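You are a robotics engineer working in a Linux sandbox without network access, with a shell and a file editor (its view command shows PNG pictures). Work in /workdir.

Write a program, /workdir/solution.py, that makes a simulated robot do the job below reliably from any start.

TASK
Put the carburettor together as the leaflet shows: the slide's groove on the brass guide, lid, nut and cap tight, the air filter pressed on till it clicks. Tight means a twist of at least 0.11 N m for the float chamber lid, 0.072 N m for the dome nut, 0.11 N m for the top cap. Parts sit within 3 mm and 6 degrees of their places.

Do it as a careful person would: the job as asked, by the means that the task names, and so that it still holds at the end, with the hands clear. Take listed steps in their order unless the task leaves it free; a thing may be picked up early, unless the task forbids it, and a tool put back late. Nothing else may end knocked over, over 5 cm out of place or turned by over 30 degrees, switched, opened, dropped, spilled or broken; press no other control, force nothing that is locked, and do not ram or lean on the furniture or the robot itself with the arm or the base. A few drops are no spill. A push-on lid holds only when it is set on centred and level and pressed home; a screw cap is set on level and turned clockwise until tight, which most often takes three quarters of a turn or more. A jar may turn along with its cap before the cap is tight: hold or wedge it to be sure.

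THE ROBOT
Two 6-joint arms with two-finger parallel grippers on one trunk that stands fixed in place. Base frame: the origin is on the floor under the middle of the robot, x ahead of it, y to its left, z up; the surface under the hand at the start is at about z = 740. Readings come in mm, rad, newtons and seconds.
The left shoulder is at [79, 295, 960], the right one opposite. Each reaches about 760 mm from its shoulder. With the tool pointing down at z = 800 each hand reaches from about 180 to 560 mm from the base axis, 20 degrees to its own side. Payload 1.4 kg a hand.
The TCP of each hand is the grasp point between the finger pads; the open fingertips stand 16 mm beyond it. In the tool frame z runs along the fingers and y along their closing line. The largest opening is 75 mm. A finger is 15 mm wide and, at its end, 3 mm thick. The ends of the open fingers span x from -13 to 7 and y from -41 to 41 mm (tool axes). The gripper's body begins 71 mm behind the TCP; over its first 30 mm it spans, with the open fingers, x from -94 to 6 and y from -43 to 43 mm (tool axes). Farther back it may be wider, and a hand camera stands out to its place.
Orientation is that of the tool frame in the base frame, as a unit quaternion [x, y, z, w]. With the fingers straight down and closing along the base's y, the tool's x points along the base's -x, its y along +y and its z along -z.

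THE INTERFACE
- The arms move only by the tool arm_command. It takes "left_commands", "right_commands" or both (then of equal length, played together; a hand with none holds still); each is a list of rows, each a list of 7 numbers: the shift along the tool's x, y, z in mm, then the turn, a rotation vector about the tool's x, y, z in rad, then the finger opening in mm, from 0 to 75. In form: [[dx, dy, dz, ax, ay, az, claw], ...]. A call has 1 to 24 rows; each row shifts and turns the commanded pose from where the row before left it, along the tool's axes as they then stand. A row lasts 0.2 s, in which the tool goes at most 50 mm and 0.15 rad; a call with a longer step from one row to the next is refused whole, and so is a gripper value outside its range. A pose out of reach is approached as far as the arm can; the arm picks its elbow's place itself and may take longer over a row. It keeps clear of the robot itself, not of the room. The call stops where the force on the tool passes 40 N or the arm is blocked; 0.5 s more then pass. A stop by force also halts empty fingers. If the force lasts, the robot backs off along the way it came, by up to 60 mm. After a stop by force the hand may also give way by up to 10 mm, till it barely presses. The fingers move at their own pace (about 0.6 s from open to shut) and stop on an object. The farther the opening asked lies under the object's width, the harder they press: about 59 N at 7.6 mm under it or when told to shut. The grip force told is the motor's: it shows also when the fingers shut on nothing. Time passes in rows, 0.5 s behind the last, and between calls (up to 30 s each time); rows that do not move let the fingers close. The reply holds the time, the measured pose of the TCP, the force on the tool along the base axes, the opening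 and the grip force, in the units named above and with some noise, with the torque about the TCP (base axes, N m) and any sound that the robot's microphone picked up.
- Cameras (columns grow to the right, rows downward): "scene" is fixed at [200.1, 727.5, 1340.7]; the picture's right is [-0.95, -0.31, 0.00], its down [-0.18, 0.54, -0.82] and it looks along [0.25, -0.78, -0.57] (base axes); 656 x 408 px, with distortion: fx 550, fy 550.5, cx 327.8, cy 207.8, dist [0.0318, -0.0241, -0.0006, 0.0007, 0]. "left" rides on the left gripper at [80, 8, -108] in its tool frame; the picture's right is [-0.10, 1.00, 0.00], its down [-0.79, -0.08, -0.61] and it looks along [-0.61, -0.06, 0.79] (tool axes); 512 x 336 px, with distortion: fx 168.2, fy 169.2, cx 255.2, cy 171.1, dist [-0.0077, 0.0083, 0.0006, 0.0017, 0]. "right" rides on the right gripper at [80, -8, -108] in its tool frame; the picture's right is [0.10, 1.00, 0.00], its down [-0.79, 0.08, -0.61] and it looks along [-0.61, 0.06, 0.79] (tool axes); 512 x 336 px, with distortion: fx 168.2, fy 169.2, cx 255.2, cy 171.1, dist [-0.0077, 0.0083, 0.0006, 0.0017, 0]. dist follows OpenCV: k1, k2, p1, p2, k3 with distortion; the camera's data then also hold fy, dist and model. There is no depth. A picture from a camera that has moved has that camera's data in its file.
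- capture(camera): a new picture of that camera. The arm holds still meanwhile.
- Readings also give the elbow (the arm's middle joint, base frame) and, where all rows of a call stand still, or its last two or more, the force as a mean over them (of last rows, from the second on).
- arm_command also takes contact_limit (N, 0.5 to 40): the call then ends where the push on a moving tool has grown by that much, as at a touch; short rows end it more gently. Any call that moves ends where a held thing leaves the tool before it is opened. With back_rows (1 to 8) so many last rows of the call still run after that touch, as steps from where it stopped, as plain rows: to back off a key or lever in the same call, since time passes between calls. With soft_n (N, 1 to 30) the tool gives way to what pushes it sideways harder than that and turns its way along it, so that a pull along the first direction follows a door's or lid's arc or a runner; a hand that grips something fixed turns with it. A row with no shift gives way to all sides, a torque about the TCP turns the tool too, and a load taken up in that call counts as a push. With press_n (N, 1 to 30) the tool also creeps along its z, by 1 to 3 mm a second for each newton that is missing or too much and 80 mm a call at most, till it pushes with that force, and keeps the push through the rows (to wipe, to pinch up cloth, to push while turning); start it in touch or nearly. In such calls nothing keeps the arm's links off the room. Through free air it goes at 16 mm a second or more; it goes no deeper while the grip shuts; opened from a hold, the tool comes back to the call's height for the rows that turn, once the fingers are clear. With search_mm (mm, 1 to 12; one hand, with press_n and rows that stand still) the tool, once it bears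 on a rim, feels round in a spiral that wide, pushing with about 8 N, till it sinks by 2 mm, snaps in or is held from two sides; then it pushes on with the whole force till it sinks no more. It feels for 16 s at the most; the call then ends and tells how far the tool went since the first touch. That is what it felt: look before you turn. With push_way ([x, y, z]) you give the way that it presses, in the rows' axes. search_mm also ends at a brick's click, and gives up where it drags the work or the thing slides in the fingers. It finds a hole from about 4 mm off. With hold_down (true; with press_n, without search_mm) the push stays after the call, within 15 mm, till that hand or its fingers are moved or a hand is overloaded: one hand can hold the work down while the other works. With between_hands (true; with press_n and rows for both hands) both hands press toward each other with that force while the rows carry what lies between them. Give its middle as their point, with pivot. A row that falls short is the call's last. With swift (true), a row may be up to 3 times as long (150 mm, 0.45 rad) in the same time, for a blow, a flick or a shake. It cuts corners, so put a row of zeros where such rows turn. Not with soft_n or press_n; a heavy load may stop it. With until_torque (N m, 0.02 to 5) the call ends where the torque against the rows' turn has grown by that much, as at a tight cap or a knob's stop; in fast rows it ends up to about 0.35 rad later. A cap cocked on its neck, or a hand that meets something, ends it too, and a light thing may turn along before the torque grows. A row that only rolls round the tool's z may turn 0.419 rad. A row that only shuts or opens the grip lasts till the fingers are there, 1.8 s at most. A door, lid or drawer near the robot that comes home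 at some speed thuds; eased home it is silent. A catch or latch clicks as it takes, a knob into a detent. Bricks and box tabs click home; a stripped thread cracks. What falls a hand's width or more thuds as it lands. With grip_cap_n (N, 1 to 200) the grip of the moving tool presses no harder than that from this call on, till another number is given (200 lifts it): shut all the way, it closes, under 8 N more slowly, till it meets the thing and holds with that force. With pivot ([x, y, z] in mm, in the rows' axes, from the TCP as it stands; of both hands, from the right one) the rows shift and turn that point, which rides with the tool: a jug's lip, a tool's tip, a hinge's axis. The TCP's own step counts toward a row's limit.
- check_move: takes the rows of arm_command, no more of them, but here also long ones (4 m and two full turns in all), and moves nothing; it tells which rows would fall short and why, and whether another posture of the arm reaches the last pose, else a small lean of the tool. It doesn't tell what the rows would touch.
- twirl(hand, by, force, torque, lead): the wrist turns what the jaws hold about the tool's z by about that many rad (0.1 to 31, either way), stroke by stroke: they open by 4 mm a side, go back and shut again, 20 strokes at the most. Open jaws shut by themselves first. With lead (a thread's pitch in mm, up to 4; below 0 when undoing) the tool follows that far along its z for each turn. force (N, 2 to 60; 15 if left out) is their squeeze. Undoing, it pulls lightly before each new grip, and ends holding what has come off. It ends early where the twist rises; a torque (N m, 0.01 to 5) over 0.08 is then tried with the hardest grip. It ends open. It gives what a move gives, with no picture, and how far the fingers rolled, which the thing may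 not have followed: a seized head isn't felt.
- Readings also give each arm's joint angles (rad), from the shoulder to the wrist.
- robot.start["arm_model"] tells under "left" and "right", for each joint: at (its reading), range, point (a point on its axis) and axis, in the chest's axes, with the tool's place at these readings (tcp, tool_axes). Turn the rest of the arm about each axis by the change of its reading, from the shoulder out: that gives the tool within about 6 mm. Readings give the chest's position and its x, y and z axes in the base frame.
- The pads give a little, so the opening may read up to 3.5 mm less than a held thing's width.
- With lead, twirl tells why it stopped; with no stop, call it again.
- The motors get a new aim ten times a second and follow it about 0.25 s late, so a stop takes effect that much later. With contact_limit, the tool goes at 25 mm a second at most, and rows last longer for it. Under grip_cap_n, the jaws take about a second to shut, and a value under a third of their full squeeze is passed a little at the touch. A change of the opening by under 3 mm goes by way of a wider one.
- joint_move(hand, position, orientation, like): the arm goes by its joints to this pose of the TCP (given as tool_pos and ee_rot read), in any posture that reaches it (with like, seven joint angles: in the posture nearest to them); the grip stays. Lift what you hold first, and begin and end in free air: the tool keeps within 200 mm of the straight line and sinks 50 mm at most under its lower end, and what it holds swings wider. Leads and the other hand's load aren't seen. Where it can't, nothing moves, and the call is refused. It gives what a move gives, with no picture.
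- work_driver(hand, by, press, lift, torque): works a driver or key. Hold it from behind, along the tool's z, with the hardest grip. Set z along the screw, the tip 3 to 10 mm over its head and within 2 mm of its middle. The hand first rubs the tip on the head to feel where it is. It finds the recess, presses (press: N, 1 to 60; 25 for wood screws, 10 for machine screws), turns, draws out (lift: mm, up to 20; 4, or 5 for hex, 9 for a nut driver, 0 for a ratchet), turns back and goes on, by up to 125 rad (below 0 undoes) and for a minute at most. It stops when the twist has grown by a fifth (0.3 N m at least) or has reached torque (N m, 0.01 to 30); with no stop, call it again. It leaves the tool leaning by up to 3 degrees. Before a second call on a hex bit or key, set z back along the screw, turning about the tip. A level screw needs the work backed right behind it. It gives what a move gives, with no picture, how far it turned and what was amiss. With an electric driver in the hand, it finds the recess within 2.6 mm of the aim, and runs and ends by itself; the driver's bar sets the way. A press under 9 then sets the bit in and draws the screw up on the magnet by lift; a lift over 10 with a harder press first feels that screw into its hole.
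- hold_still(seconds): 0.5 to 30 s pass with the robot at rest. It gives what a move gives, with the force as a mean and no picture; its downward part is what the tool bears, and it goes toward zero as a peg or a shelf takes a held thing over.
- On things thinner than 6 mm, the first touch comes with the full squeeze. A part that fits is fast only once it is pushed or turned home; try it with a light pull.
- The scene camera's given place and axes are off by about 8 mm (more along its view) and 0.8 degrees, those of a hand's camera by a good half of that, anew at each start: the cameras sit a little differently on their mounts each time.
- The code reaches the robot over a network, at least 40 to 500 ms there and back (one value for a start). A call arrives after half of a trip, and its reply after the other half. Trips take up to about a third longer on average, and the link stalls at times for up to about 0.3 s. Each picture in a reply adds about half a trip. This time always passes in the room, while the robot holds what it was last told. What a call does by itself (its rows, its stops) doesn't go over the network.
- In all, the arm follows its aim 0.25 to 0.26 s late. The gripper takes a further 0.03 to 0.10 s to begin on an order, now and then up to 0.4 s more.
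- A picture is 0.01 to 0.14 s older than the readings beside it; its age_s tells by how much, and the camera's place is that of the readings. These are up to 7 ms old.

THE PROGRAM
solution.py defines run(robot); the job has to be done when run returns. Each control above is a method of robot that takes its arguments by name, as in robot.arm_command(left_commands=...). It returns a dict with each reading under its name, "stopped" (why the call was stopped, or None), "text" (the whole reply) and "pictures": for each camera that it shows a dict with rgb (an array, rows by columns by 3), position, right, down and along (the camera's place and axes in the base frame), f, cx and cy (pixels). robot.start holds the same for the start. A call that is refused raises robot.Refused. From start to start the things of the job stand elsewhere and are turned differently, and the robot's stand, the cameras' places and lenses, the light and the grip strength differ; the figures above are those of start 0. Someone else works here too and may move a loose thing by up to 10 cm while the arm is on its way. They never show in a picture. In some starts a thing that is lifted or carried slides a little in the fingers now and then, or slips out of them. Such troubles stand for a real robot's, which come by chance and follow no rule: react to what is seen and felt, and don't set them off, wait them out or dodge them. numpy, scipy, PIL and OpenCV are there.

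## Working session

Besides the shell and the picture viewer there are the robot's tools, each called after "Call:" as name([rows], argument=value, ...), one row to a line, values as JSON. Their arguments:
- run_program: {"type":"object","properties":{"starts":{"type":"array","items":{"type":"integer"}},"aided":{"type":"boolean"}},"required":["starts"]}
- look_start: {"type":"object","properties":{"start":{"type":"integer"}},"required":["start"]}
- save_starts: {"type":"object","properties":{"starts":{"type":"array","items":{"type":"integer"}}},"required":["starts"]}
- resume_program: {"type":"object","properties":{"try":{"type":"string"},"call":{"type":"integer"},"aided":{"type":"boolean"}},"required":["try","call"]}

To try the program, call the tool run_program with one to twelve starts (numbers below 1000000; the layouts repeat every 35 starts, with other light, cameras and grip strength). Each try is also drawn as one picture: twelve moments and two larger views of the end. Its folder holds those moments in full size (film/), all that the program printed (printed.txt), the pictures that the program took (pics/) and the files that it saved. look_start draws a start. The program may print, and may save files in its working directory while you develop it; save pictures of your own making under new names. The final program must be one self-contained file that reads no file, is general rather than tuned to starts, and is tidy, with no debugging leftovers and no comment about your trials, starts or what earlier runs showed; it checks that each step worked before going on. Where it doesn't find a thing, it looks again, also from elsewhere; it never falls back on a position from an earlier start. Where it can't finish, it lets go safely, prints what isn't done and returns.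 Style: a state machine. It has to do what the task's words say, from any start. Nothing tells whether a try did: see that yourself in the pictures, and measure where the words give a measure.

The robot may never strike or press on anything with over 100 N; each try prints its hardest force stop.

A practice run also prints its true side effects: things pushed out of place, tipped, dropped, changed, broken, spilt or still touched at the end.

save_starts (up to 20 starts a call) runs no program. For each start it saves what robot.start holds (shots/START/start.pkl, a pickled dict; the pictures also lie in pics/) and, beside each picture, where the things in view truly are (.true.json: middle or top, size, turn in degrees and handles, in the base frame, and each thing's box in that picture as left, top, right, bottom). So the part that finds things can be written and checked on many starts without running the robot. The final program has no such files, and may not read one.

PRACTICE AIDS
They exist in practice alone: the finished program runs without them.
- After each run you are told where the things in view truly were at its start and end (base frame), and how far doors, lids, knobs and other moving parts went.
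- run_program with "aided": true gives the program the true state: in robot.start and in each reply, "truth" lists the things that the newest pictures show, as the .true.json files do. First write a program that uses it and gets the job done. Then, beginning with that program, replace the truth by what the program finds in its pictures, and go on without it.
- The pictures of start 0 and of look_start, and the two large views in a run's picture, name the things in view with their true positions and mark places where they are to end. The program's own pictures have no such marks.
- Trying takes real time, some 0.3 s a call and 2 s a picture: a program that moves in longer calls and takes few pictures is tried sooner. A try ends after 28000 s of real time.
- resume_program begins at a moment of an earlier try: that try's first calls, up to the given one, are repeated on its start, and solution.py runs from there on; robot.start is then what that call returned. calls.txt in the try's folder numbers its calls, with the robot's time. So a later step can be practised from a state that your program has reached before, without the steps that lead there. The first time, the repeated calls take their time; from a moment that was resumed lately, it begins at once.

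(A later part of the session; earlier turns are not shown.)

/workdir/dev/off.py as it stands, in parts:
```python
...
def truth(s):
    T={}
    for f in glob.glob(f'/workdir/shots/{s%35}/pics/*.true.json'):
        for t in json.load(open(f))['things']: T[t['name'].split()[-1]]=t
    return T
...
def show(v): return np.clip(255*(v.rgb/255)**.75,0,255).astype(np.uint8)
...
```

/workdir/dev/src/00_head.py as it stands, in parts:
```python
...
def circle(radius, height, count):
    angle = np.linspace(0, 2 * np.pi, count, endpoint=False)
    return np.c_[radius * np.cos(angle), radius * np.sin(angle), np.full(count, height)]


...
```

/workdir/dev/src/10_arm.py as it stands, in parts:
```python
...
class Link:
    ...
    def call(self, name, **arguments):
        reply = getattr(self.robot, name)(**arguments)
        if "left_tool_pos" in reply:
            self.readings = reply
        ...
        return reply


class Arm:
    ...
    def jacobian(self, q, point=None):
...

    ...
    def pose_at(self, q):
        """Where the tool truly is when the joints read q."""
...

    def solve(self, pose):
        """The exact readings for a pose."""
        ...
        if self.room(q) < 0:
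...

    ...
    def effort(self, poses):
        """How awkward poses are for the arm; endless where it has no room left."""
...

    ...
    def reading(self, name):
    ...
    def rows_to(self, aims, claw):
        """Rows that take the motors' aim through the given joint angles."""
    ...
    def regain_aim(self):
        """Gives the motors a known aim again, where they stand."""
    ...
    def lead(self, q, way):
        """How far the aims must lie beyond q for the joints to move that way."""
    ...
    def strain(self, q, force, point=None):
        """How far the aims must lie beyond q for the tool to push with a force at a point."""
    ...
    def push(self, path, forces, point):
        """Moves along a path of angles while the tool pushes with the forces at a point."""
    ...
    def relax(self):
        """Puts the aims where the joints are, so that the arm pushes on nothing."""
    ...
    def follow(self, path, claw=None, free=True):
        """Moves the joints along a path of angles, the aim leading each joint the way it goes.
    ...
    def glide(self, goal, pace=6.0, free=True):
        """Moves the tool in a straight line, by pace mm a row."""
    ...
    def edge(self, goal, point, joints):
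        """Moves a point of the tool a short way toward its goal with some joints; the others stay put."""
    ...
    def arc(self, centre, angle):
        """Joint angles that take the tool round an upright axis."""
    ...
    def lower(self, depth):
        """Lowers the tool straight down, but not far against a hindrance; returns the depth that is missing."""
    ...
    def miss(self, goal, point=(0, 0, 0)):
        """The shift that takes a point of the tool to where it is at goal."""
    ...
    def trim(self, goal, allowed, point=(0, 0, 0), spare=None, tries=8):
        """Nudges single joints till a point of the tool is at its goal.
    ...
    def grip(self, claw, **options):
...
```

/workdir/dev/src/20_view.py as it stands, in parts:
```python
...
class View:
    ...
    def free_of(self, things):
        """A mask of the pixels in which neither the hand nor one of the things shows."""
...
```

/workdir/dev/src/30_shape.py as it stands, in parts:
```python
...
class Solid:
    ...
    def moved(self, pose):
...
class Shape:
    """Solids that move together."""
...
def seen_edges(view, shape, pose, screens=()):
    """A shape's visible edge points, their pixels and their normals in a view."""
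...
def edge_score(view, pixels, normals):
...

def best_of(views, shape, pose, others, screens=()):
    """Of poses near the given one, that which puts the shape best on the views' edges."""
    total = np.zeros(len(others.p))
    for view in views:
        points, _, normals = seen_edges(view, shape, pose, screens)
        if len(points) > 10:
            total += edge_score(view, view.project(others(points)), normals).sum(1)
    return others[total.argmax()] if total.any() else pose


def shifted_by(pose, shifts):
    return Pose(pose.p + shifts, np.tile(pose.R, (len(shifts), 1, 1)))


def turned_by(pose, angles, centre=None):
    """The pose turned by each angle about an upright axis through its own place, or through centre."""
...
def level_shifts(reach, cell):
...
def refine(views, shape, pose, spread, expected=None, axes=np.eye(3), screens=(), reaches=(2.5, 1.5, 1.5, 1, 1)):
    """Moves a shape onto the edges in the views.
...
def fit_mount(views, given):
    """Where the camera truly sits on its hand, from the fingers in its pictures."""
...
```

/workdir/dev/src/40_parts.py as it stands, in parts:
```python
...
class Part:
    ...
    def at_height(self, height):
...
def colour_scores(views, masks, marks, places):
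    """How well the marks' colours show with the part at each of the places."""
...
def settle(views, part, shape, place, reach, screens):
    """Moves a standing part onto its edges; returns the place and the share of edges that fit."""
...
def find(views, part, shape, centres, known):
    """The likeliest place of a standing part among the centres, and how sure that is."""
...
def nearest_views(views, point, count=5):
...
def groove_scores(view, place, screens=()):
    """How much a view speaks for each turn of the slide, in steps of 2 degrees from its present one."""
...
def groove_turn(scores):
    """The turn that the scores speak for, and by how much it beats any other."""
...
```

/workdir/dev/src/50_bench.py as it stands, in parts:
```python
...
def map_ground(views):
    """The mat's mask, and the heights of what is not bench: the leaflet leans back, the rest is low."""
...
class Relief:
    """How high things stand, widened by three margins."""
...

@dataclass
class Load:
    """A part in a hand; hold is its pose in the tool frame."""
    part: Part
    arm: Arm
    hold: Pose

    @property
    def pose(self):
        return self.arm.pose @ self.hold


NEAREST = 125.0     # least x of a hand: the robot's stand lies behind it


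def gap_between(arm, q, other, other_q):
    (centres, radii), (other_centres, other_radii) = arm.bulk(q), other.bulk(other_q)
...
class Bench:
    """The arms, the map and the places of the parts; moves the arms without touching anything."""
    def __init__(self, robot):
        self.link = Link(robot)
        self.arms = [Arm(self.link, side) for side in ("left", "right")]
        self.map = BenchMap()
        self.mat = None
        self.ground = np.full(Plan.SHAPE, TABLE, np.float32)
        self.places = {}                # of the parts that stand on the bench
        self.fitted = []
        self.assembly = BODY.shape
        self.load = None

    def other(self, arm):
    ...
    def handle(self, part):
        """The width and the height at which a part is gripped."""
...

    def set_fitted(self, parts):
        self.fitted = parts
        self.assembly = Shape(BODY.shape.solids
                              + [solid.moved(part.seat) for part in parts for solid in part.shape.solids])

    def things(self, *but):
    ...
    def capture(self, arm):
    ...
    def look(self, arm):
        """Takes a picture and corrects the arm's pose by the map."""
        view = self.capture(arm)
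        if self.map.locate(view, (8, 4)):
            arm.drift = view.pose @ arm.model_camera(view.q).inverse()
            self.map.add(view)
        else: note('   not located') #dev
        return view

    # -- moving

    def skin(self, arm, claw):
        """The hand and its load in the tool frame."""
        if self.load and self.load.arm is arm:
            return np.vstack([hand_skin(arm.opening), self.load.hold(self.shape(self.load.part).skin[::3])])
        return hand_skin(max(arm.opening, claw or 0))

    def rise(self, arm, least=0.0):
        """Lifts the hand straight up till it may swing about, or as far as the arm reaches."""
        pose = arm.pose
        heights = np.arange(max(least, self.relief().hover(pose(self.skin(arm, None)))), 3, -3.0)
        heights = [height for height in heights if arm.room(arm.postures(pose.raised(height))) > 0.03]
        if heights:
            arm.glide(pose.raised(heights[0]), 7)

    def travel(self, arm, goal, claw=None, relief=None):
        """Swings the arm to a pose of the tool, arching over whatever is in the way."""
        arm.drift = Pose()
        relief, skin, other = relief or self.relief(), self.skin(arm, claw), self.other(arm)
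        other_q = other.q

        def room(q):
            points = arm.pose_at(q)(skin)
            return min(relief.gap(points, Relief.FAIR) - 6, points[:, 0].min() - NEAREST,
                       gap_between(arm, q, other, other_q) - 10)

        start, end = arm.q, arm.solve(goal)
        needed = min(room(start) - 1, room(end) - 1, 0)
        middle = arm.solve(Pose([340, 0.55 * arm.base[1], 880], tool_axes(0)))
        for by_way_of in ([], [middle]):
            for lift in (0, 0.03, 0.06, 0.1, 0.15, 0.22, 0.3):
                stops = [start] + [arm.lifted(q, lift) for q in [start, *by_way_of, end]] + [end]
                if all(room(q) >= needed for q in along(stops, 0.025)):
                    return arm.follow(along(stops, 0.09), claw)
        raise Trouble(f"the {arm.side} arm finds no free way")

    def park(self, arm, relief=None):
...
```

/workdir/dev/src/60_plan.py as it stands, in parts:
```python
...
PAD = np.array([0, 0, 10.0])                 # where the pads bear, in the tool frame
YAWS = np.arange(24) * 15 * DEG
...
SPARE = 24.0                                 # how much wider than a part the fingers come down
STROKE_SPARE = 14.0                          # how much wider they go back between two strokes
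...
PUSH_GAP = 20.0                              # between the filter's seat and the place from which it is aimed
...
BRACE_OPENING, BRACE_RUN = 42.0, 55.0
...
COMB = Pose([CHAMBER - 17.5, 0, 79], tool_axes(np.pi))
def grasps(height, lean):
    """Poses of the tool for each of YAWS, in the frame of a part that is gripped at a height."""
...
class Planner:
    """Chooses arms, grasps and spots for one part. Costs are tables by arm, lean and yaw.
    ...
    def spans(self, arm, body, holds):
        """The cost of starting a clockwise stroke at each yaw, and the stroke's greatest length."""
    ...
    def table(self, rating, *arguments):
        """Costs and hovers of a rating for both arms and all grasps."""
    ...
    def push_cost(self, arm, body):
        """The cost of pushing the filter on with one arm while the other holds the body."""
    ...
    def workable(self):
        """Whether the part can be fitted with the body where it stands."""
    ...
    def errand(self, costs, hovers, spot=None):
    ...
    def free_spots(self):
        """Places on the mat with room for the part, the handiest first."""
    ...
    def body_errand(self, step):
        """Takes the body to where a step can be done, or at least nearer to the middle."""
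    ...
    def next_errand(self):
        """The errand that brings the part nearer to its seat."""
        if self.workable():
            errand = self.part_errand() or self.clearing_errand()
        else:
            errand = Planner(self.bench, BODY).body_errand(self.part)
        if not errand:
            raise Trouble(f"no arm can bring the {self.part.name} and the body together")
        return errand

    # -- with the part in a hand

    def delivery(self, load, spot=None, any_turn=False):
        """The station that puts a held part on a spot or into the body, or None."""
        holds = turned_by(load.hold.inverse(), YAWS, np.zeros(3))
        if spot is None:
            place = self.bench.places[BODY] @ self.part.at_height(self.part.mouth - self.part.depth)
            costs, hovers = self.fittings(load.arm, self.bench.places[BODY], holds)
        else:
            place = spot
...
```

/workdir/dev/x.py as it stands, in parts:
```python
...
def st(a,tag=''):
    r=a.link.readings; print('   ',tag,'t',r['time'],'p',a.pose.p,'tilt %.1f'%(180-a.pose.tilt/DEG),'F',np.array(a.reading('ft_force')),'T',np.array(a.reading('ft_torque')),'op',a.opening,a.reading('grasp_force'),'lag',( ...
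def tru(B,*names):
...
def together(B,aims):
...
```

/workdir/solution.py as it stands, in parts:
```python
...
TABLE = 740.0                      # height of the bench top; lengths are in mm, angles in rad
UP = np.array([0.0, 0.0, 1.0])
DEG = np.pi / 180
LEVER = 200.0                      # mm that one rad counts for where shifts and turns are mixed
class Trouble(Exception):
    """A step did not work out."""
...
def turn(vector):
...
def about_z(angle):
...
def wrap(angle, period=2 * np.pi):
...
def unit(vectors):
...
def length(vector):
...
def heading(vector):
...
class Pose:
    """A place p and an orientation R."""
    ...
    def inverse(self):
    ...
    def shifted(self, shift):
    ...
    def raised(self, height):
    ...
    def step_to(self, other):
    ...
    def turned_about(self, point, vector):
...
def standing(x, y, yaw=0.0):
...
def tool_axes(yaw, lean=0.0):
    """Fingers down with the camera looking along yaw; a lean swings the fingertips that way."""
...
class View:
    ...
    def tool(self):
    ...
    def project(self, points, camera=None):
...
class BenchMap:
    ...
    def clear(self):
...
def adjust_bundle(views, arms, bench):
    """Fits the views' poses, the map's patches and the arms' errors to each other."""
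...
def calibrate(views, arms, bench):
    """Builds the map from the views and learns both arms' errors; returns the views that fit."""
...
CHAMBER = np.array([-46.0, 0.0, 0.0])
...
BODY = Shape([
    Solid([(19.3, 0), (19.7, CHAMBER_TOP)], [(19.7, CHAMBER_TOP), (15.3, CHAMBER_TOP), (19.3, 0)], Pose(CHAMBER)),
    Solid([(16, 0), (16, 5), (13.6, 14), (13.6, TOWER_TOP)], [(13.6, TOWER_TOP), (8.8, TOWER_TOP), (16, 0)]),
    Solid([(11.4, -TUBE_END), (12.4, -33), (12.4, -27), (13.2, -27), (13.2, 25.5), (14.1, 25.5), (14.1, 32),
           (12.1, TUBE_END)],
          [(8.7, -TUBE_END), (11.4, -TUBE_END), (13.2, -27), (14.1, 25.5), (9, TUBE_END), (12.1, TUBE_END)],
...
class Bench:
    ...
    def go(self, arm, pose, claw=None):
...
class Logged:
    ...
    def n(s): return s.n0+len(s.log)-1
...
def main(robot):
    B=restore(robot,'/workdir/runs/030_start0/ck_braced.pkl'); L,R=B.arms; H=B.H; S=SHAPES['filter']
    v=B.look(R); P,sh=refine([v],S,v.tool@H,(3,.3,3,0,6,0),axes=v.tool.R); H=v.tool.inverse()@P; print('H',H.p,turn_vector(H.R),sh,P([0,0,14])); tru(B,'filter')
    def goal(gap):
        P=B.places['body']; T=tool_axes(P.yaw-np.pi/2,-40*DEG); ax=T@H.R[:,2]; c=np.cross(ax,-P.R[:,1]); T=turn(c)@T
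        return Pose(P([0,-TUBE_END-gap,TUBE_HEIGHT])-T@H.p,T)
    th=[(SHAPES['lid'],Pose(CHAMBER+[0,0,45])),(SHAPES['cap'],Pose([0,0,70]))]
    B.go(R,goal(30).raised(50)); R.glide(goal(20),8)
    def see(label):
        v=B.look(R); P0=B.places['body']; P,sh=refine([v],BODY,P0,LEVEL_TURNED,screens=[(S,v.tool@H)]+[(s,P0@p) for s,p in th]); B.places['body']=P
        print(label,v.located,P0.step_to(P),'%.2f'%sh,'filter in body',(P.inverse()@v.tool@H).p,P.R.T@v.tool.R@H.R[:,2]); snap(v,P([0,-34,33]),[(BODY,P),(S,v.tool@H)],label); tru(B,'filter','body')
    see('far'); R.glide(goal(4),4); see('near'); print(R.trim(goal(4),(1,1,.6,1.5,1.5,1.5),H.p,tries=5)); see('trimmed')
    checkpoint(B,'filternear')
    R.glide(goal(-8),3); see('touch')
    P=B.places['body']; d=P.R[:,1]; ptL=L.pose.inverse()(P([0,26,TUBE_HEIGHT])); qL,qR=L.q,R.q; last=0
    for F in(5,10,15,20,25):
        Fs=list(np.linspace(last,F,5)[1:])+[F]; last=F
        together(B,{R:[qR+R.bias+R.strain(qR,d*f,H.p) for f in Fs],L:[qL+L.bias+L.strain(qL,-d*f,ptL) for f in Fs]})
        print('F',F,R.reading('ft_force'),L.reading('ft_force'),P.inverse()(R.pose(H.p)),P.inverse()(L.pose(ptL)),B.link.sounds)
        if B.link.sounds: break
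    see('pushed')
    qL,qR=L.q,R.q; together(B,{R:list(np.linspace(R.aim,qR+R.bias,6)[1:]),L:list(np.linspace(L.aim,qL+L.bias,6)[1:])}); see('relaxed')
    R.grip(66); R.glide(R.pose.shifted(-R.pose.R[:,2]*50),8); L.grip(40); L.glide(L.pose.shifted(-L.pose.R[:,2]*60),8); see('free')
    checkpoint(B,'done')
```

```bash
cd /workdir/dev; python - <<'E'
p='src/50_bench.py'; s=open(p).read()
s=s.replace('''        self.fitted = []
        self.assembly = BODY.shape
        self.load = None
''','''        self.fitted = {}                # the poses of those on the body, in its frame
        self.assembly = BODY.shape
        self.load = None
        self.groove = np.zeros(180)     # what speaks for each turn of the slide's groove
''')
s=s.replace('''    def set_fitted(self, parts):
        self.fitted = parts
        self.assembly = Shape(BODY.shape.solids
                              + [solid.moved(part.seat) for part in parts for solid in part.shape.solids])
''','''    def assembled(self, but=None):
        return Shape(BODY.shape.solids + [solid.moved(pose) for part, pose in self.fitted.items()
                                          if part is not but for solid in part.shape.solids])

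    def put_on(self, part, pose):
        self.fitted[part] = pose
        self.assembly = self.assembled()

    def take_off(self, part):
        del self.fitted[part]
        self.assembly = self.assembled()
''')
s=s.replace('''        else: note('   not located') #dev
        return view
''','''        else: note('   not located') #dev
        keep(self, view) #dev
        return view

    def with_groove(self, view, pose):
        """The slide's pose, turned to where this view and the earlier ones show its groove."""
        self.groove = self.groove + groove_scores(view, pose, self.screens(but=SLIDE))
        angle = groove_turn(self.groove)[0]
        self.groove = np.roll(self.groove, -round(angle / (2 * DEG)))
        note('   groove %.0f conf %.2f' % (angle / DEG, groove_turn(self.groove)[1])) #dev
        return pose @ Pose(R=about_z(angle))

    def search(self, views, part, centres):
        """Looks for a part whose place is not known; returns whether it is found."""
        place, sure = find(views, part, self.shape(part), centres, self.screens(but=part))
        note('   search', part.name, place and place.p[:2], '%.2f' % sure) #dev
        self.places.pop(part, None)
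        if sure < FOUND:
            return False
        if part is SLIDE:
            self.groove[:] = 0
            for view in nearest_views(views, place.p + 30 * UP, 8):
                place = self.with_groove(view, place)
        self.places[part] = place
        return True

    def sight(self, view, part):
        """Finds a standing part at or near its place; returns whether that has changed much."""
        known = self.places[part]
        place, share = settle([view], part, self.shape(part), known, 4, self.screens(but=part))
        note('   sight', part.name, known.step_to(place)[[0, 1, 5]] / [1, 1, LEVER * DEG], '%.2f' % share, versus(part, place)) #dev
        if share > SEEN:
            self.places[part] = self.with_groove(view, place) if part is SLIDE else place
        elif not self.search([view], part, known.p + level_shifts(130, 3)):
            snap(self, view, known.p, part.name + ' lost') #dev
            raise Trouble(f"the {part.name} is not where it was")
        snap(self, view, self.places[part].p + UP * self.shape(part).height / 2, part.name) #dev
        step = known.step_to(self.places[part])
        return length(step[:3]) > 8 or (part.keyed and abs(step[5]) > 8 * DEG * LEVER)

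    def sight_turned(self, view, centre, most):
        """Finds the body after it may have turned clockwise about a centre; returns the angle."""
        known, screens, best = self.places[BODY], self.screens(but=BODY), (-np.inf, None)
        for place in turned_by(known, np.arange(8 * DEG, -most - 12 * DEG, -8 * DEG), centre):
            others = shifted_by(place, level_shifts(7, 1.4))
            totals = edge_totals([view], self.assembly, place, others, screens)
            best = max(best, (totals.max(), others[totals.argmax()]), key=lambda option: option[0])
        self.places[BODY] = best[1]
        self.sight(view, BODY)
        return wrap(known.yaw - self.places[BODY].yaw)

    def sight_load(self, view):
        """Finds the held part between the fingers."""
        load, shape = self.load, self.shape(self.load.part)
        pose = view.tool @ load.hold
        across = unit(np.cross(view.tool.R[:, 1], pose.R[:, 2]))
        axes = np.c_[across, np.cross(pose.R[:, 2], across), pose.R[:, 2]]
        pose = best_of([view], shape, pose, shifted_by(pose, np.outer(np.arange(-5, 5.1, 0.5), across)))
        pose, share = refine([view], shape, pose, (3, 0.3, 0, 0, 0, 20 * (load.part in LOPSIDED)), axes=axes)
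        if load.part is SLIDE:
            pose = self.with_groove(view, pose)
        note('   load', load.part.name, (view.tool @ load.hold).step_to(pose)[:3] @ axes, '%.2f' % share, versus(load.part, pose)) #dev
        load.hold = view.tool.inverse() @ pose
        snap(self, view, pose([0, 0, shape.height / 2]), load.part.name + ' held') #dev

    def sight_fitted(self, view, part):
        """How far a fitted part stands proud of its seat, and the share of its edges that show."""
        body = self.places[BODY]
        pose, screens = body @ self.fitted[part], [(self.assembled(but=part), body)]
        shifts = np.outer(np.arange(-4, 6.1, 0.5), pose.R[:, 2])
        pose = best_of([view], part.shape, pose, shifted_by(pose, shifts), screens)
        pose, share = refine([view], part.shape, pose, (0, 0, 5, 0, 0, 0), axes=pose.R, screens=screens)
        return (body @ part.seat).inverse()(pose.p)[2], share

    def sight_spout(self, view):
        """By how much the union is turned off its seat."""
        seat, screens = self.places[BODY] @ UNION.seat, [(self.assembled(but=UNION), self.places[BODY])]
        places = turned_by(seat, np.arange(0, 360, 4) * DEG)
        place = places[colour_scores([view], [view.free_of([])], UNION.marks[1:], places).argmax()]
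        place = best_of([view], UNION.shape, place, turned_by(place, np.arange(-12, 13) * DEG), screens)
        angle = wrap(refine([view], UNION.shape, place, (0, 0, 0, 0, 0, 200), screens=screens)[0].yaw - seat.yaw)
        self.put_on(UNION, UNION.seat @ Pose(R=about_z(angle)))
        return angle
''')
s=s.replace('''NEAREST = 125.0     # least x of a hand: the robot's stand lies behind it
''','''NEAREST = 125.0     # least x of a hand: the robot's stand lies behind it
SEEN = 0.3          # share of a part's edges that must show where it is expected
FOUND = 0.1         # how sure a search has to be
''')
open(p,'w').write(s)

p='src/30_shape.py'; s=open(p).read()
old=s[s.index('def best_of('):s.index('def shifted_by(')]
s=s.replace(old,'''def edge_totals(views, shape, pose, others, screens=()):
    """How well the shape lies on the views' edges at each of other poses near the given one."""
    totals = np.zeros(len(others.p))
    for view in views:
        points, _, normals = seen_edges(view, shape, pose, screens)
        if len(points) > 10:
            totals += edge_score(view, view.project(others(points)), normals).sum(1)
    return totals


def best_of(views, shape, pose, others, screens=()):
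    totals = edge_totals(views, shape, pose, others, screens)
    return others[totals.argmax()] if totals.any() else pose


''')
open(p,'w').write(s)

p='src/10_arm.py'; s=open(p).read()
s=s.rstrip('\n')+'''

    def holds(self, width):
        return width - 4.5 < self.opening < width + 3


def play_together(plans):
    """Sends each arm its aims, in one call."""
    rows = {arm.side + "_commands": arm.rows_to(aims, arm.claw) for arm, aims in plans.items()}
    for arm, aims in plans.items():
        arm.aim = aims[-1]
    fault = arm.link.call("arm_command", **rows)["stopped"]
    if fault:
        for arm in plans:
            arm.regain_aim()
        raise Trouble(f"the arms stopped: {fault}")


'''
open(p,'w').write(s)

p='src/60_plan.py'; s=open(p).read()
s=s.replace('''@dataclass
class Errand:''','''@dataclass
class Stroke:
    """Where a hand starts to turn a part, in the frame of that part's seat, and how far it can go."""
    arm: Arm
    grasp: Pose
    span: float
    hover: float


@dataclass
class Errand:''')
s=s.replace('''    # -- with the part in a hand
''','''    def stroke(self, arm=None):
        """The best way to turn the part on its thread, or the way from where an arm's hand is."""
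        body = self.bench.places[BODY]
        costs, hovers = self.table(self.fittings, body)
        index, yaw = np.unravel_index(costs[:, 0].argmin(), costs[:, 0].shape)
        if arm:
            index = self.bench.arms.index(arm)
            yaw = round((arm.pose.yaw + np.pi - body.yaw) / YAWS[1]) % len(YAWS)
        arm = self.bench.arms[index]
        span = self.spans(arm, body, self.grasps[0])[1][yaw]
        return Stroke(arm, self.grasps[0][yaw], max(span, 2 * YAWS[1]), hovers[index, 0, yaw])

    # -- with the part in a hand
''')
open(p,'w').write(s)
E
cat > src/70_job.py <<'E'


# ---------------------------------------------------------------- the job

# The left hand's poses for looking over the bench (x, y, z, yaw and lean in degrees); the right one mirrors them.
SURVEY = np.array([(300, 80, 880, -10, 0), (400, 120, 870, -55, 10), (480, 110, 880, 10, 25),
                   (380, 60, 870, 45, -5), (520, 20, 880, -25, 35), (340, 20, 850, -85, 15)], float)

# The misses that may remain, along and about the base axes (mm and degrees).
FOR_GRIPPING, FOR_STANDING = (1, 1, 1.5, 1.5, 1.5, 4), (4, 4, 2, 1.5, 1.5, 4)
FOR_INSERTING, FOR_PUSHING = (0.45, 0.45, 2, 1.2, 1.2, 2.5), (0.8, 0.8, 0.6, 1.5, 1.5, 1.5)

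SHOULDER = 1                        # the joint that alone takes a part into its mouth
BODY_WEIGHT = 2.3                   # N
RUN_PRESS, TIGHT_PRESS = 12, 26     # N down on a screwed part, so that the mat keeps the body from turning
TIGHT_GRIP, LAST_STROKE, ALONG = 55, 45 * DEG, 8 * DEG
MOST_TRIES, MOST_TROUBLES = 10, 16


class State(Enum):
    SURVEY = auto()         # look over the bench and find the parts
    CHOOSE = auto()         # decide what comes next
    FETCH = auto()          # pick a part up
    SET_DOWN = auto()       # stand it on the mat
    CARRY = auto()          # bring it over the body
    INSERT = auto()         # lower it into its place
    REACH = auto()          # put a hand round a part that is not tight yet
    REGRIP = auto()         # go back for another stroke
    SCREW = auto()          # turn by one stroke
    STRAIGHTEN = auto()     # set the union's spout right
    BRACE = auto()          # bring the filter near and hold the body
    PUSH_ON = auto()        # press the filter home
    CHECK = auto()          # see that the part sits right
    RECOVER = auto()        # get the hands clear after trouble
    FINISH = auto()         # leave the bench and report
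    END = auto()


class Job:
    """The state machine: each state is the method of its name and returns the next state."""

    def __init__(self, robot):
        self.bench = Bench(robot)
        self.done = []              # the parts that sit right
        self.surveys = self.tries = self.troubles = 0
        self.errand = None
        self.origin = None          # where the load was picked up
        self.stroke = None
        self.turned = 0.0           # rad that the part has gone down its thread
        self.snug = False           # whether it has begun to take the body along
        self.spout_right = False

    def run(self, state=State.SURVEY):
        while state is not State.END:
            entered(self, state) #dev
            try:
                state = getattr(self, state.name.lower())()
            except (Trouble, self.bench.link.robot.Refused) as trouble:
                print(f"{state.name}: {trouble}")
                note('TROUBLE', state.name, trouble) #dev
                self.troubles += 1
                if state is State.FINISH:
                    return self.report()
                state = State.RECOVER if self.troubles < MOST_TROUBLES else State.FINISH

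    @property
    def step(self):
        return STEPS[len(self.done)]

    @property
    def body(self):
        return self.bench.places[BODY]

    # -- finding and choosing

    def survey(self):
        bench, first = self.bench, self.bench.mat is None
        blanket = Relief(np.maximum(bench.ground, TABLE + bench.assembly.height), [])
        poses = SURVEY + np.sin(self.surveys * np.array([2.4, 1.3, 0, 4.1, 0])) * [30, 40, 0, 25, 0]
        self.surveys += 1
        views = []
        for arm in bench.arms:
            bench.park(bench.other(arm), blanket)
            side = np.sign(arm.base[1])
            for x, y, z, yaw, lean in poses:
                pose = Pose([x, side * y, z + bench.assembly.height - BODY.shape.height],
                            tool_axes(side * yaw * DEG, lean * DEG))
                if np.isfinite(arm.effort(pose)):
                    bench.travel(arm, pose, 75, blanket)
                    views.append(bench.capture(arm) if first else bench.look(arm))
            if first:
                arm.seen_mount = fit_mount([view for view in views if view.arm is arm], arm.seen_mount)
        bench.park(bench.arms[-1], blanket)
        if first:
            views = calibrate(views, bench.arms, bench.map)
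            adjust_bundle(views, bench.arms, bench.map)
            bench.mat, bench.ground = map_ground(views)
            for view in views: keep(bench, view) #dev
        bench.places.clear()
        centres = np.array([(x, y, TABLE) for x in range(140, 760, 4) for y in range(-360, 360, 4)], float)
        for part in BY_LOOKS:
            if part not in bench.fitted:
                bench.search(views, part, centres)
        note('  ', len(views), 'views', [(part.name, versus(part, place)) for part, place in bench.places.items()]) #dev
        return State.CHOOSE

    def choose(self):
        bench = self.bench
        if self.done == STEPS:
            return State.FINISH
        for part in (BODY, self.step):
            if part not in bench.places and part not in bench.fitted:
                raise Trouble(f"the {part.name} is not found")
        self.tries += 1
        if self.tries > MOST_TRIES:
            self.tries = 0
            raise Trouble(f"the {self.step.name} makes no headway")
        if NUT in self.done and not self.spout_right:
            return State.STRAIGHTEN
        planner = Planner(bench, self.step)
        if self.step in bench.fitted and self.step.thread and planner.workable():
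            self.stroke = planner.stroke()
            return State.REACH
        self.errand = planner.next_errand()
        note('   errand', self.errand.part.name, self.errand.grasp.arm.side, 'lean %.0f' % (180 - self.errand.grasp.pose.tilt / DEG), self.errand.spot and (self.errand.spot.p[:2], round(self.errand.spot.yaw / DEG))) #dev
        return State.FETCH

    def go_to(self, arm, pose, claw=None):
        """Swings an arm to a pose, with the other one out of its way, and looks."""
        self.bench.park(self.bench.other(arm))
        self.bench.travel(arm, pose, claw)
        return self.bench.look(arm)

    # -- picking up and setting down

    def fetch(self):
        bench, part, station = self.bench, self.errand.part, self.errand.grasp
        arm, width = station.arm, bench.handle(part)[0]
        grasp = bench.places[part].inverse() @ station.pose
        if bench.sight(self.go_to(arm, station.pose.raised(station.hover), min(width + SPARE, 75)), part):
            return State.CHOOSE
        arm.glide((bench.places[part] @ grasp).raised(4))
        if bench.sight(bench.look(arm), part):
            bench.rise(arm)
            return State.CHOOSE
        arm.trim(bench.places[part] @ grasp, FOR_GRIPPING, PAD, tries=4)
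        note('   grip miss', arm.miss(bench.places[part] @ grasp, PAD)) #dev
        arm.relax()
        arm.grip(0, grip_cap_n=part.force)
        note('   opening', arm.opening, arm.reading('grasp_force')) #dev
        if not arm.holds(width):
            raise Trouble(f"the fingers shut to {arm.opening:.0f} mm on the {part.name}")
        view = bench.look(arm)
        bench.sight(view, part)
        self.origin = bench.places.pop(part)
        bench.load = Load(part, arm, hold_of(part, view.tool, self.origin))
        arm.burden = BODY_WEIGHT * (part is BODY)
        arm.glide(arm.pose.raised(12), 4)
        bench.rise(arm, 25)
        bench.sight_load(bench.look(arm))
        if self.errand.spot:
            return State.SET_DOWN
        return State.BRACE if part is FILTER else State.CARRY

    def set_down(self):
        bench, load = self.bench, self.bench.load
        arm, planner = load.arm, Planner(bench, load.part)
        wishes = [(self.errand.spot or self.origin, False)] + [(spot, True) for spot in [self.origin, *planner.free_spots()]]
        station = next(filter(None, (planner.delivery(load, *wish) for wish in wishes)), None)
        if not station:
            raise Trouble(f"there is no spot for the {load.part.name}")
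        spot = station.pose @ load.hold
        bench.sight_load(self.go_to(arm, station.pose.raised(station.hover)))
        goal = spot @ load.hold.inverse()
        arm.glide(goal.raised(6))
        arm.trim(goal.raised(5), FOR_STANDING, load.hold.p, tries=3)
        missing = arm.lower(load.pose.p[2] - TABLE + 2)
        note('   stood', load.pose.p, 'missing %.1f' % missing) #dev
        bench.places[load.part] = standing(*load.pose.p[:2], load.pose.yaw)
        self.let_go(min(bench.handle(load.part)[0] + SPARE, 75))
        bench.rise(arm, 25)
        bench.sight(bench.look(arm), load.part)
        return State.CHOOSE

    def let_go(self, opening):
        arm, self.bench.load = self.bench.load.arm, None
        arm.burden = 0.0
        arm.relax()
        arm.grip(opening)

    # -- fitting from above

    def carry(self):
        bench, load = self.bench, self.bench.load
        station = Planner(bench, load.part).delivery(load)
        if not station:
            return State.SET_DOWN
        view = self.go_to(load.arm, station.pose.raised(station.hover))
        bench.sight_load(view)
        return State.CARRY if bench.sight(view, BODY) else State.INSERT

    def insert(self):
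        bench, load = self.bench, self.bench.load
        part, arm = load.part, load.arm
        facing = np.eye(3) if part.keyed else about_z(load.pose.yaw - self.body.yaw)

        def at_mouth():
            return self.body @ Pose(part.at_height(part.mouth).p + offset, facing) @ load.hold.inverse()

        def depth():
            return part.mouth - self.body.inverse()(load.pose.p)[2]

        for offset in np.vstack([np.zeros((2, 3)), circle(1, 0, 3)]):
            q = arm.solve(at_mouth())
            q[SHOULDER] += 6 / arm.jacobian(q)[1][2, SHOULDER]
            arm.glide(arm.pose_at(q))
            for _ in range(4):
                if bench.sight(bench.look(arm), BODY):
                    bench.rise(arm)
                    return State.CARRY
                note('   aim', self.body.inverse()(load.pose.p) - part.at_height(part.mouth).p) #dev
                if arm.trim(at_mouth(), FOR_INSERTING, load.hold.p, SHOULDER, tries=0):
                    break
                arm.trim(at_mouth(), FOR_INSERTING, load.hold.p, SHOULDER, tries=5)
            arm.edge(at_mouth().raised(-1), load.hold.p, [SHOULDER])
            note('   entered', self.body.inverse()(load.pose.p) - part.at_height(part.mouth).p) #dev
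            arm.lower(part.depth - depth() + 2 * bool(part.thread))
            if part is SLIDE and 1 < depth() < part.depth - 3:
                self.feel_for_guide(depth)
            bench.sight(bench.look(arm), BODY)
            note('   inserted', self.body.inverse()(load.pose.p) - part.at_height(part.mouth).p, versus(part, load.pose)) #dev
            if depth() > part.depth - 3:
                break
            arm.glide(arm.pose.raised(depth() + 6), 3, free=False)
        else:
            raise Trouble(f"the {part.name} does not go in")
        if part.thread:
            self.stroke, self.turned, self.snug = Planner(bench, part).stroke(arm), 0.0, False
            bench.put_on(part, part.at_height(part.mouth - part.depth))
            bench.load = None
            return State.SCREW
        self.let_go(part.width + STROKE_SPARE)
        bench.put_on(part, part.seat)
        self.errand.grasp.arm = arm
        return State.CHECK

    def feel_for_guide(self, depth):
        """Twists the slide to and fro in the bore till its groove takes the guide."""
        arm = self.bench.load.arm
        for twist in (10, -20, 30, -40):
            arm.relax()
            arm.follow(arm.arc(self.bench.load.pose.p, twist * DEG), free=False)
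            arm.lower(SLIDE.depth - depth())
            note('   twist', twist, 'depth %.1f' % depth()) #dev
            if depth() > SLIDE.depth - 3:
                return
        self.bench.groove[:] = 0
        raise Trouble("the slide's groove does not take the guide")

    # -- screwing

    def stroke_start(self):
        return self.body @ self.bench.fitted[self.step] @ self.stroke.grasp

    def reach(self):
        arm, part = self.stroke.arm, self.step
        view = self.go_to(arm, self.stroke_start().raised(self.stroke.hover), part.width + STROKE_SPARE)
        if self.bench.sight(view, BODY):
            return State.CHOOSE
        arm.glide(self.stroke_start().raised(3))
        self.bench.sight(self.bench.look(arm), BODY)
        return State.REGRIP

    def regrip(self):
        arm, part, start = self.stroke.arm, self.step, self.stroke_start()
        back = wrap(start.yaw - arm.pose.yaw - 1) + 1
        if back > ALONG:
            arm.follow(arm.arc(self.body(part.seat.p), back))
        arm.trim(start, FOR_GRIPPING, PAD, tries=4)
        note('   grip miss', arm.miss(start, PAD)) #dev
        arm.relax()
        arm.grip(0, grip_cap_n=TIGHT_GRIP if self.nearly_tight() else part.force)
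        if not arm.holds(part.width):
            raise Trouble(f"the fingers shut to {arm.opening:.0f} mm on the {part.name}")
        return State.SCREW

    def nearly_tight(self):
        return self.snug or self.turned > self.step.thread - 90 * DEG

    def screw(self):
        bench, arm, part = self.bench, self.stroke.arm, self.step
        last = self.nearly_tight()
        angle = min(self.stroke.span, LAST_STROKE if last else max(part.thread - 75 * DEG - self.turned, LAST_STROKE))
        centre, before = self.body(part.seat.p), arm.pose.yaw
        bearing = self.body(part.seat.p + [np.clip(CHAMBER / 2 - part.seat.p[0], -15, 15) * last, 0, 0])
        force = -UP * (TIGHT_PRESS if last else RUN_PRESS)
        path = [arm.q] * 3 + arm.arc(centre, -angle)
        arm.push(path, [force / 3, force * 2 / 3] + [force] * (len(path) - 2), bearing)
        angle = wrap(before - arm.pose.yaw)
        lag = (arm.aim - arm.q - arm.strain(arm.q, force, bearing)) * 1000; op = arm.opening; zz = arm.pose.p[2]; fz = arm.reading('ft_force'); tz = arm.reading('ft_torque')[2] #dev
        arm.relax()
        arm.grip(part.width + STROKE_SPARE)
        view = bench.look(arm)
        along = bench.sight_turned(view, centre, angle)
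        proud, share = bench.sight_fitted(view, part)
        self.turned += angle - along
        note('   stroke %.0f along %.0f turned %.0f proud %.1f share %.2f op %.1f z %.1f' % (angle / DEG, along / DEG, self.turned / DEG, proud, share, op, zz), 'lag', lag.round(), fz, tz, truly(part), truly(UNION) if part is NUT else '') #dev
        left = max(1 - self.turned / part.thread, 0)
        bench.put_on(part, part.seat.raised(left * (part.mouth - part.depth - part.seat.p[2])))
        if self.turned > 1.5 * part.thread:
            raise Trouble(f"the {part.name} does not get tight")
        if along < ALONG:
            return State.REGRIP
        self.snug = True
        if last:
            bench.put_on(part, part.seat)
            self.errand.grasp.arm = arm
            return State.CHECK
        bench.rise(arm)
        return State.CHOOSE

    def straighten(self):
        bench = self.bench
        arm = min(bench.arms, key=lambda arm: arm.effort(self.body @ COMB) + arm.effort(self.body @ COMB.raised(45)))
        if np.isinf(arm.effort(self.body @ COMB) + arm.effort(self.body @ COMB.raised(45))):
            self.errand = Planner(bench, BODY).body_errand(UNION)
            return State.FETCH
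        view = self.go_to(arm, self.body @ COMB.raised(45), 60)
        if bench.sight(view, BODY):
            return State.CHOOSE
        angle = bench.sight_spout(view)
        note('   spout %.1f' % (angle / DEG), truly(UNION), truly(BODY)) #dev
        snap(bench, view, self.body(UNION.seat.p), 'spout') #dev
        self.spout_right = abs(angle) < 3 * DEG
        if not self.spout_right:
            comb = COMB.turned_about(UNION.seat.p, UP * (angle - np.clip(angle, -50 * DEG, 50 * DEG)))
            arm.glide(self.body @ comb.raised(4))
            bench.sight(bench.look(arm), BODY)
            arm.trim(self.body @ comb, (0.5, 0.5, 1.2, 1.5, 1.5, 2), PAD, tries=5)
            for opening in (30, 15, 6):
                arm.grip(opening, grip_cap_n=10)
            note('   combed', arm.opening, arm.miss(self.body @ comb, PAD)) #dev
            arm.grip(30)
            bench.rise(arm)
        return State.CHOOSE

    # -- the filter

    def push_pose(self, gap):
        return self.body @ FILTER.seat @ self.bench.load.hold.inverse().raised(gap)

    def brace(self):
        bench, pusher = self.bench, self.bench.load.arm
        holder = bench.other(pusher)
        view = self.go_to(pusher, self.push_pose(PUSH_GAP).raised(40))
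        bench.sight_load(view)
        if bench.sight(view, BODY):
            return State.BRACE if np.isfinite(Planner(bench, FILTER).push_cost(pusher, self.body)) else State.SET_DOWN
        bench.travel(holder, self.body @ BRACE @ Pose([0, 0, -BRACE_RUN]), BRACE_OPENING)
        for back in (20, 3):
            if bench.sight(bench.look(holder), BODY):
                raise Trouble("the body has been moved")
            holder.glide(self.body @ BRACE @ Pose([0, 0, -back]))
        holder.trim(self.body @ BRACE, FOR_GRIPPING, PAD, tries=4)
        holder.relax()
        holder.grip(0, grip_cap_n=BODY.force)
        note('   braced', holder.opening) #dev
        if not holder.holds(BODY.width):
            raise Trouble(f"the fingers shut to {holder.opening:.0f} mm on the body")
        return State.PUSH_ON

    def push_on(self):
        bench, load = self.bench, self.bench.load
        pusher, holder = load.arm, bench.other(load.arm)
        pusher.glide(self.push_pose(PUSH_GAP))
        for _ in range(3):
            bench.sight(bench.look(pusher), BODY)
            pusher.glide(self.push_pose(12), 4)
            for _ in range(3):
                bench.sight(bench.look(pusher), BODY)
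                note('   aim', (self.body @ FILTER.seat).inverse()(load.pose.p), versus(FILTER, load.pose)) #dev
                if pusher.trim(self.push_pose(12), FOR_PUSHING, load.hold.p, tries=0):
                    break
                pusher.trim(self.push_pose(12), FOR_PUSHING, load.hold.p, tries=5)
            pusher.edge(self.push_pose(0), load.hold.p, [joint for joint in range(6) if joint != SHOULDER])
            note('   touch', (self.body @ FILTER.seat).inverse()(load.pose.p)) #dev
            if self.press_home(pusher, holder):
                break
            pusher.glide(self.push_pose(PUSH_GAP), 4, free=False)
        else:
            raise Trouble("the filter does not click")
        bench.put_on(FILTER, FILTER.seat)
        self.let_go(66)
        pusher.glide(pusher.pose @ Pose([0, 0, -50]))
        holder.grip(BRACE_OPENING)
        holder.glide(holder.pose @ Pose([0, 0, -BRACE_RUN]))
        self.errand.grasp.arm = pusher
        return State.CHECK

    def press_home(self, pusher, holder):
        """Presses filter and body together, harder and harder; returns whether they clicked."""
        link, inward, point = self.bench.link, self.body.R[:, 1], self.body(FILTER.seat.p)
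        postures = {pusher: (pusher.q, inward), holder: (holder.q, -inward)}

        def ramp(forces):
            play_together({arm: [q + arm.lead(q, 0) + arm.strain(q, way * force, point) for force in forces]
                           for arm, (q, way) in postures.items()})

        for force in range(5, 26, 5):
            clicked = any("snap" in sound or "click" in sound for sound in link.sounds)
            ramp(np.linspace(force - 4, force, 5))
            note('   press', force, (self.body @ FILTER.seat).inverse()(self.bench.load.pose.p), link.sounds, pusher.reading('ft_force')) #dev
            if clicked:
                break
        play_together({arm: list(np.linspace(arm.aim, arm.q + arm.lead(arm.q, 0), 6)[1:]) for arm in postures})
        return any("snap" in sound or "click" in sound for sound in link.sounds)

    # -- checking, recovering and ending

    def check(self):
        bench, part, arm = self.bench, self.step, self.errand.grasp.arm
        bench.rise(arm)
        view = bench.look(arm)
        bench.sight(view, BODY)
        proud, share = bench.sight_fitted(view, part)
        note('   CHECKED', part.name, 'proud %.1f share %.2f' % (proud, share), truly(part), truly(BODY)) #dev
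        self.done.append(part)
        self.tries = 0
        return State.CHOOSE

    def recover(self):
        bench, load = self.bench, self.bench.load
        if load and not load.arm.holds(bench.handle(load.part)[0]):
            print(f"the {load.part.name} has slipped out")
            load.arm.burden, bench.load = 0.0, None
            load = None
        if load:
            load.arm.glide(load.arm.pose.shifted(20 * load.pose.R[:, 2]), 4, free=False)
        for arm in bench.arms:
            if not load or arm is not load.arm:
                arm.relax()
                arm.grip(min(arm.opening + STROKE_SPARE, 75) if arm.claw == 0 else arm.claw)
            bench.rise(arm)
        if load:
            self.errand.spot = None
            return State.SET_DOWN
        return State.SURVEY

    def finish(self):
        for arm in self.bench.arms:
            self.bench.rise(arm)
        for arm in self.bench.arms:
            self.bench.park(arm)
        self.report()
        return State.END

    def report(self):
        missing = [part.name for part in STEPS if part not in self.done]
        print("Not fitted: " + ", ".join(missing) if missing else "The carburettor is put together.")


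def run(robot):
    Job(robot).run()
E
python - <<'E'
p='/workdir/dev/src/50_bench.py'; s=open(p).read()
s=s.replace('''NEAREST = 125.0 ''','''def hold_of(part, tool, place):
    """A standing part's pose in a hand that has shut on it: the pads centre it and set it square."""
    if not part.keyed:
        place = Pose(place.p, about_z(heading(tool.R[:, 1]) - np.pi / 2))
    hold = tool.inverse() @ place
    axis = hold.R[:, 2]
    return Pose(hold.p * [1, 0, 1], turn(np.cross(axis, unit(axis * [1, 0, 1]))) @ hold.R)


NEAREST = 125.0 ''')
open(p,'w').write(s)
E
cat > devlog.py <<'E'


# ================================================================ development only
import pickle, time as _time, traceback, os, glob, json, sys
np.set_printoptions(precision=1, suppress=True, linewidth=200)
DEBUG = None
class _D: robot=None; snaps=0; out=open('log.txt','w',buffering=1); views=open('views.pkl','wb'); state=''; step=''; truth={}; marks=[]
class Logged:
    def __init__(s,robot): s._r=robot; s.start=robot.start; s.Refused=robot.Refused; s.t0=_time.time(); s.n=0; s.pics=0; s.time=0; s.last=robot.start; s.see(robot.start)
    def see(s,o):
        if o.get('truth') is not None: _D.truth={t['name'].split()[-1]:t for t in o['truth']}
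    def __getattr__(s,n):
        if n.startswith('__'): raise AttributeError(n)
        def f(**k):
            s.n+=1
            o=getattr(s._r,n)(**k); s.time=o.get('time',s.time); s.pics+=n=='capture'; s.see(o)
            if n=='capture': s.last=o
            x={a:b for a,b in o.items() if not a.startswith(('left_','right_','chest','left joints','right joints')) and a not in('text','time','pictures','truth','taken') and b}
            if x: note('   [%s]'%n,x)
            return o
        return f
def note(*a): print('%4d %5.0f'%(_D.robot.n,_D.robot.time),*a,file=_D.out)
def truly(part):
    t=_D.truth.get(part.name)
    return '' if not t else 'TRUE(%s %d,%d z%d y%d t%d)'%(part.name[:3],*t['centre'][:2],t['foot_top_z'][0]-740,t['yaw'],t['tilt'])
def versus(part,pose):
    t=_D.truth.get(part.name)
    if not t: return ''
    mid=pose({'body':[-21,4,38],'union':[-7,0,5.4]}.get(part.name,[0,0,part.shape.height/2]))
    d=mid-t['centre']
    return 'vs(%.1f %.1f %.1f%s%s)'%(*d,' y%.0f'%(wrap(pose.yaw-t['yaw']*DEG)/DEG) if part.keyed else '',' TILT%d'%t['tilt'] if t['tilt']>1 else '')
def _flat(P): return (P.p,P.R)
def keep(B,v):
    a=v.arm
    pickle.dump(dict(n=v.n,side=a.side,pose=_flat(v.pose),q=v.q,opening=v.opening,mount=_flat(a.mount),cast=a.cast,state=_D.state,step=_D.step,
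        places={p.name:_flat(P) for p,P in B.places.items()},fitted={p.name:_flat(P) for p,P in B.fitted.items()},
        load=B.load and (B.load.part.name,B.load.arm.side,_flat(B.load.hold)),truth=v.truth),_D.views); _D.views.flush()
_capture=Bench.capture
def _cap(self,arm):
    v=_capture(self,arm); v.n=_D.robot.n; v.truth=_D.truth; return v
Bench.capture=_cap
def snap(*a): pass
class _P(pickle.Pickler):
    def persistent_id(s,o):
        if isinstance(o,Logged): return 'robot'
        if isinstance(o,Part): return 'c:'+o.name.upper()
        if isinstance(o,type) and globals().get(o.__name__) is o and o.__module__==__name__: return 'c:'+o.__name__
class _U(pickle.Unpickler):
    def persistent_load(s,i): return _D.robot if i=='robot' else globals()[i[2:]]
def entered(job,state):
    _D.state=state.name; _D.step=job.step.name if job.done!=STEPS else ''
    note(state.name,_D.step)
    if state is State.CHOOSE and job.tries==0: _D.marks.append('%s@%d'%(_D.step[:3],_D.robot.n))
    if state in (State.CHOOSE,State.RECOVER):
        job.bench.link.readings=dict(job.bench.link.readings,pictures={})
        _P(open('ck%04d.pkl'%_D.robot.n,'wb')).dump((_D.robot.n,state.name,job))
def run(robot):
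    _D.robot=robot=Logged(robot)
    try:
        if RESUME:
            robot.n,name,job=_U(open(RESUME,'rb')).load(); job.run(State[name])
        else: Job(robot).run()
    except Exception: traceback.print_exc(file=sys.stdout,limit=-3); traceback.print_exc(file=_D.out)
    finally: print('calls',robot.n,'pics',robot.pics,'real %.0f s'%(_time.time()-robot.t0),'cpu %.0f'%_time.process_time())
E
cat > ../mk.sh <<'E'
#!/bin/bash
# mk.sh [checkpoint]: development build
cd /workdir; cat dev/src/*.py dev/devlog.py > solution.py; echo "RESUME = '$1'" >> solution.py; python -m py_compile solution.py && rm -rf __pycache__
E
../mk.sh; python -m pyflakes ../solution.py 2>&1 | head; wc -l ../solution.py
```

```text
python3.13: No module named pyflakes
2306 ../solution.py
```

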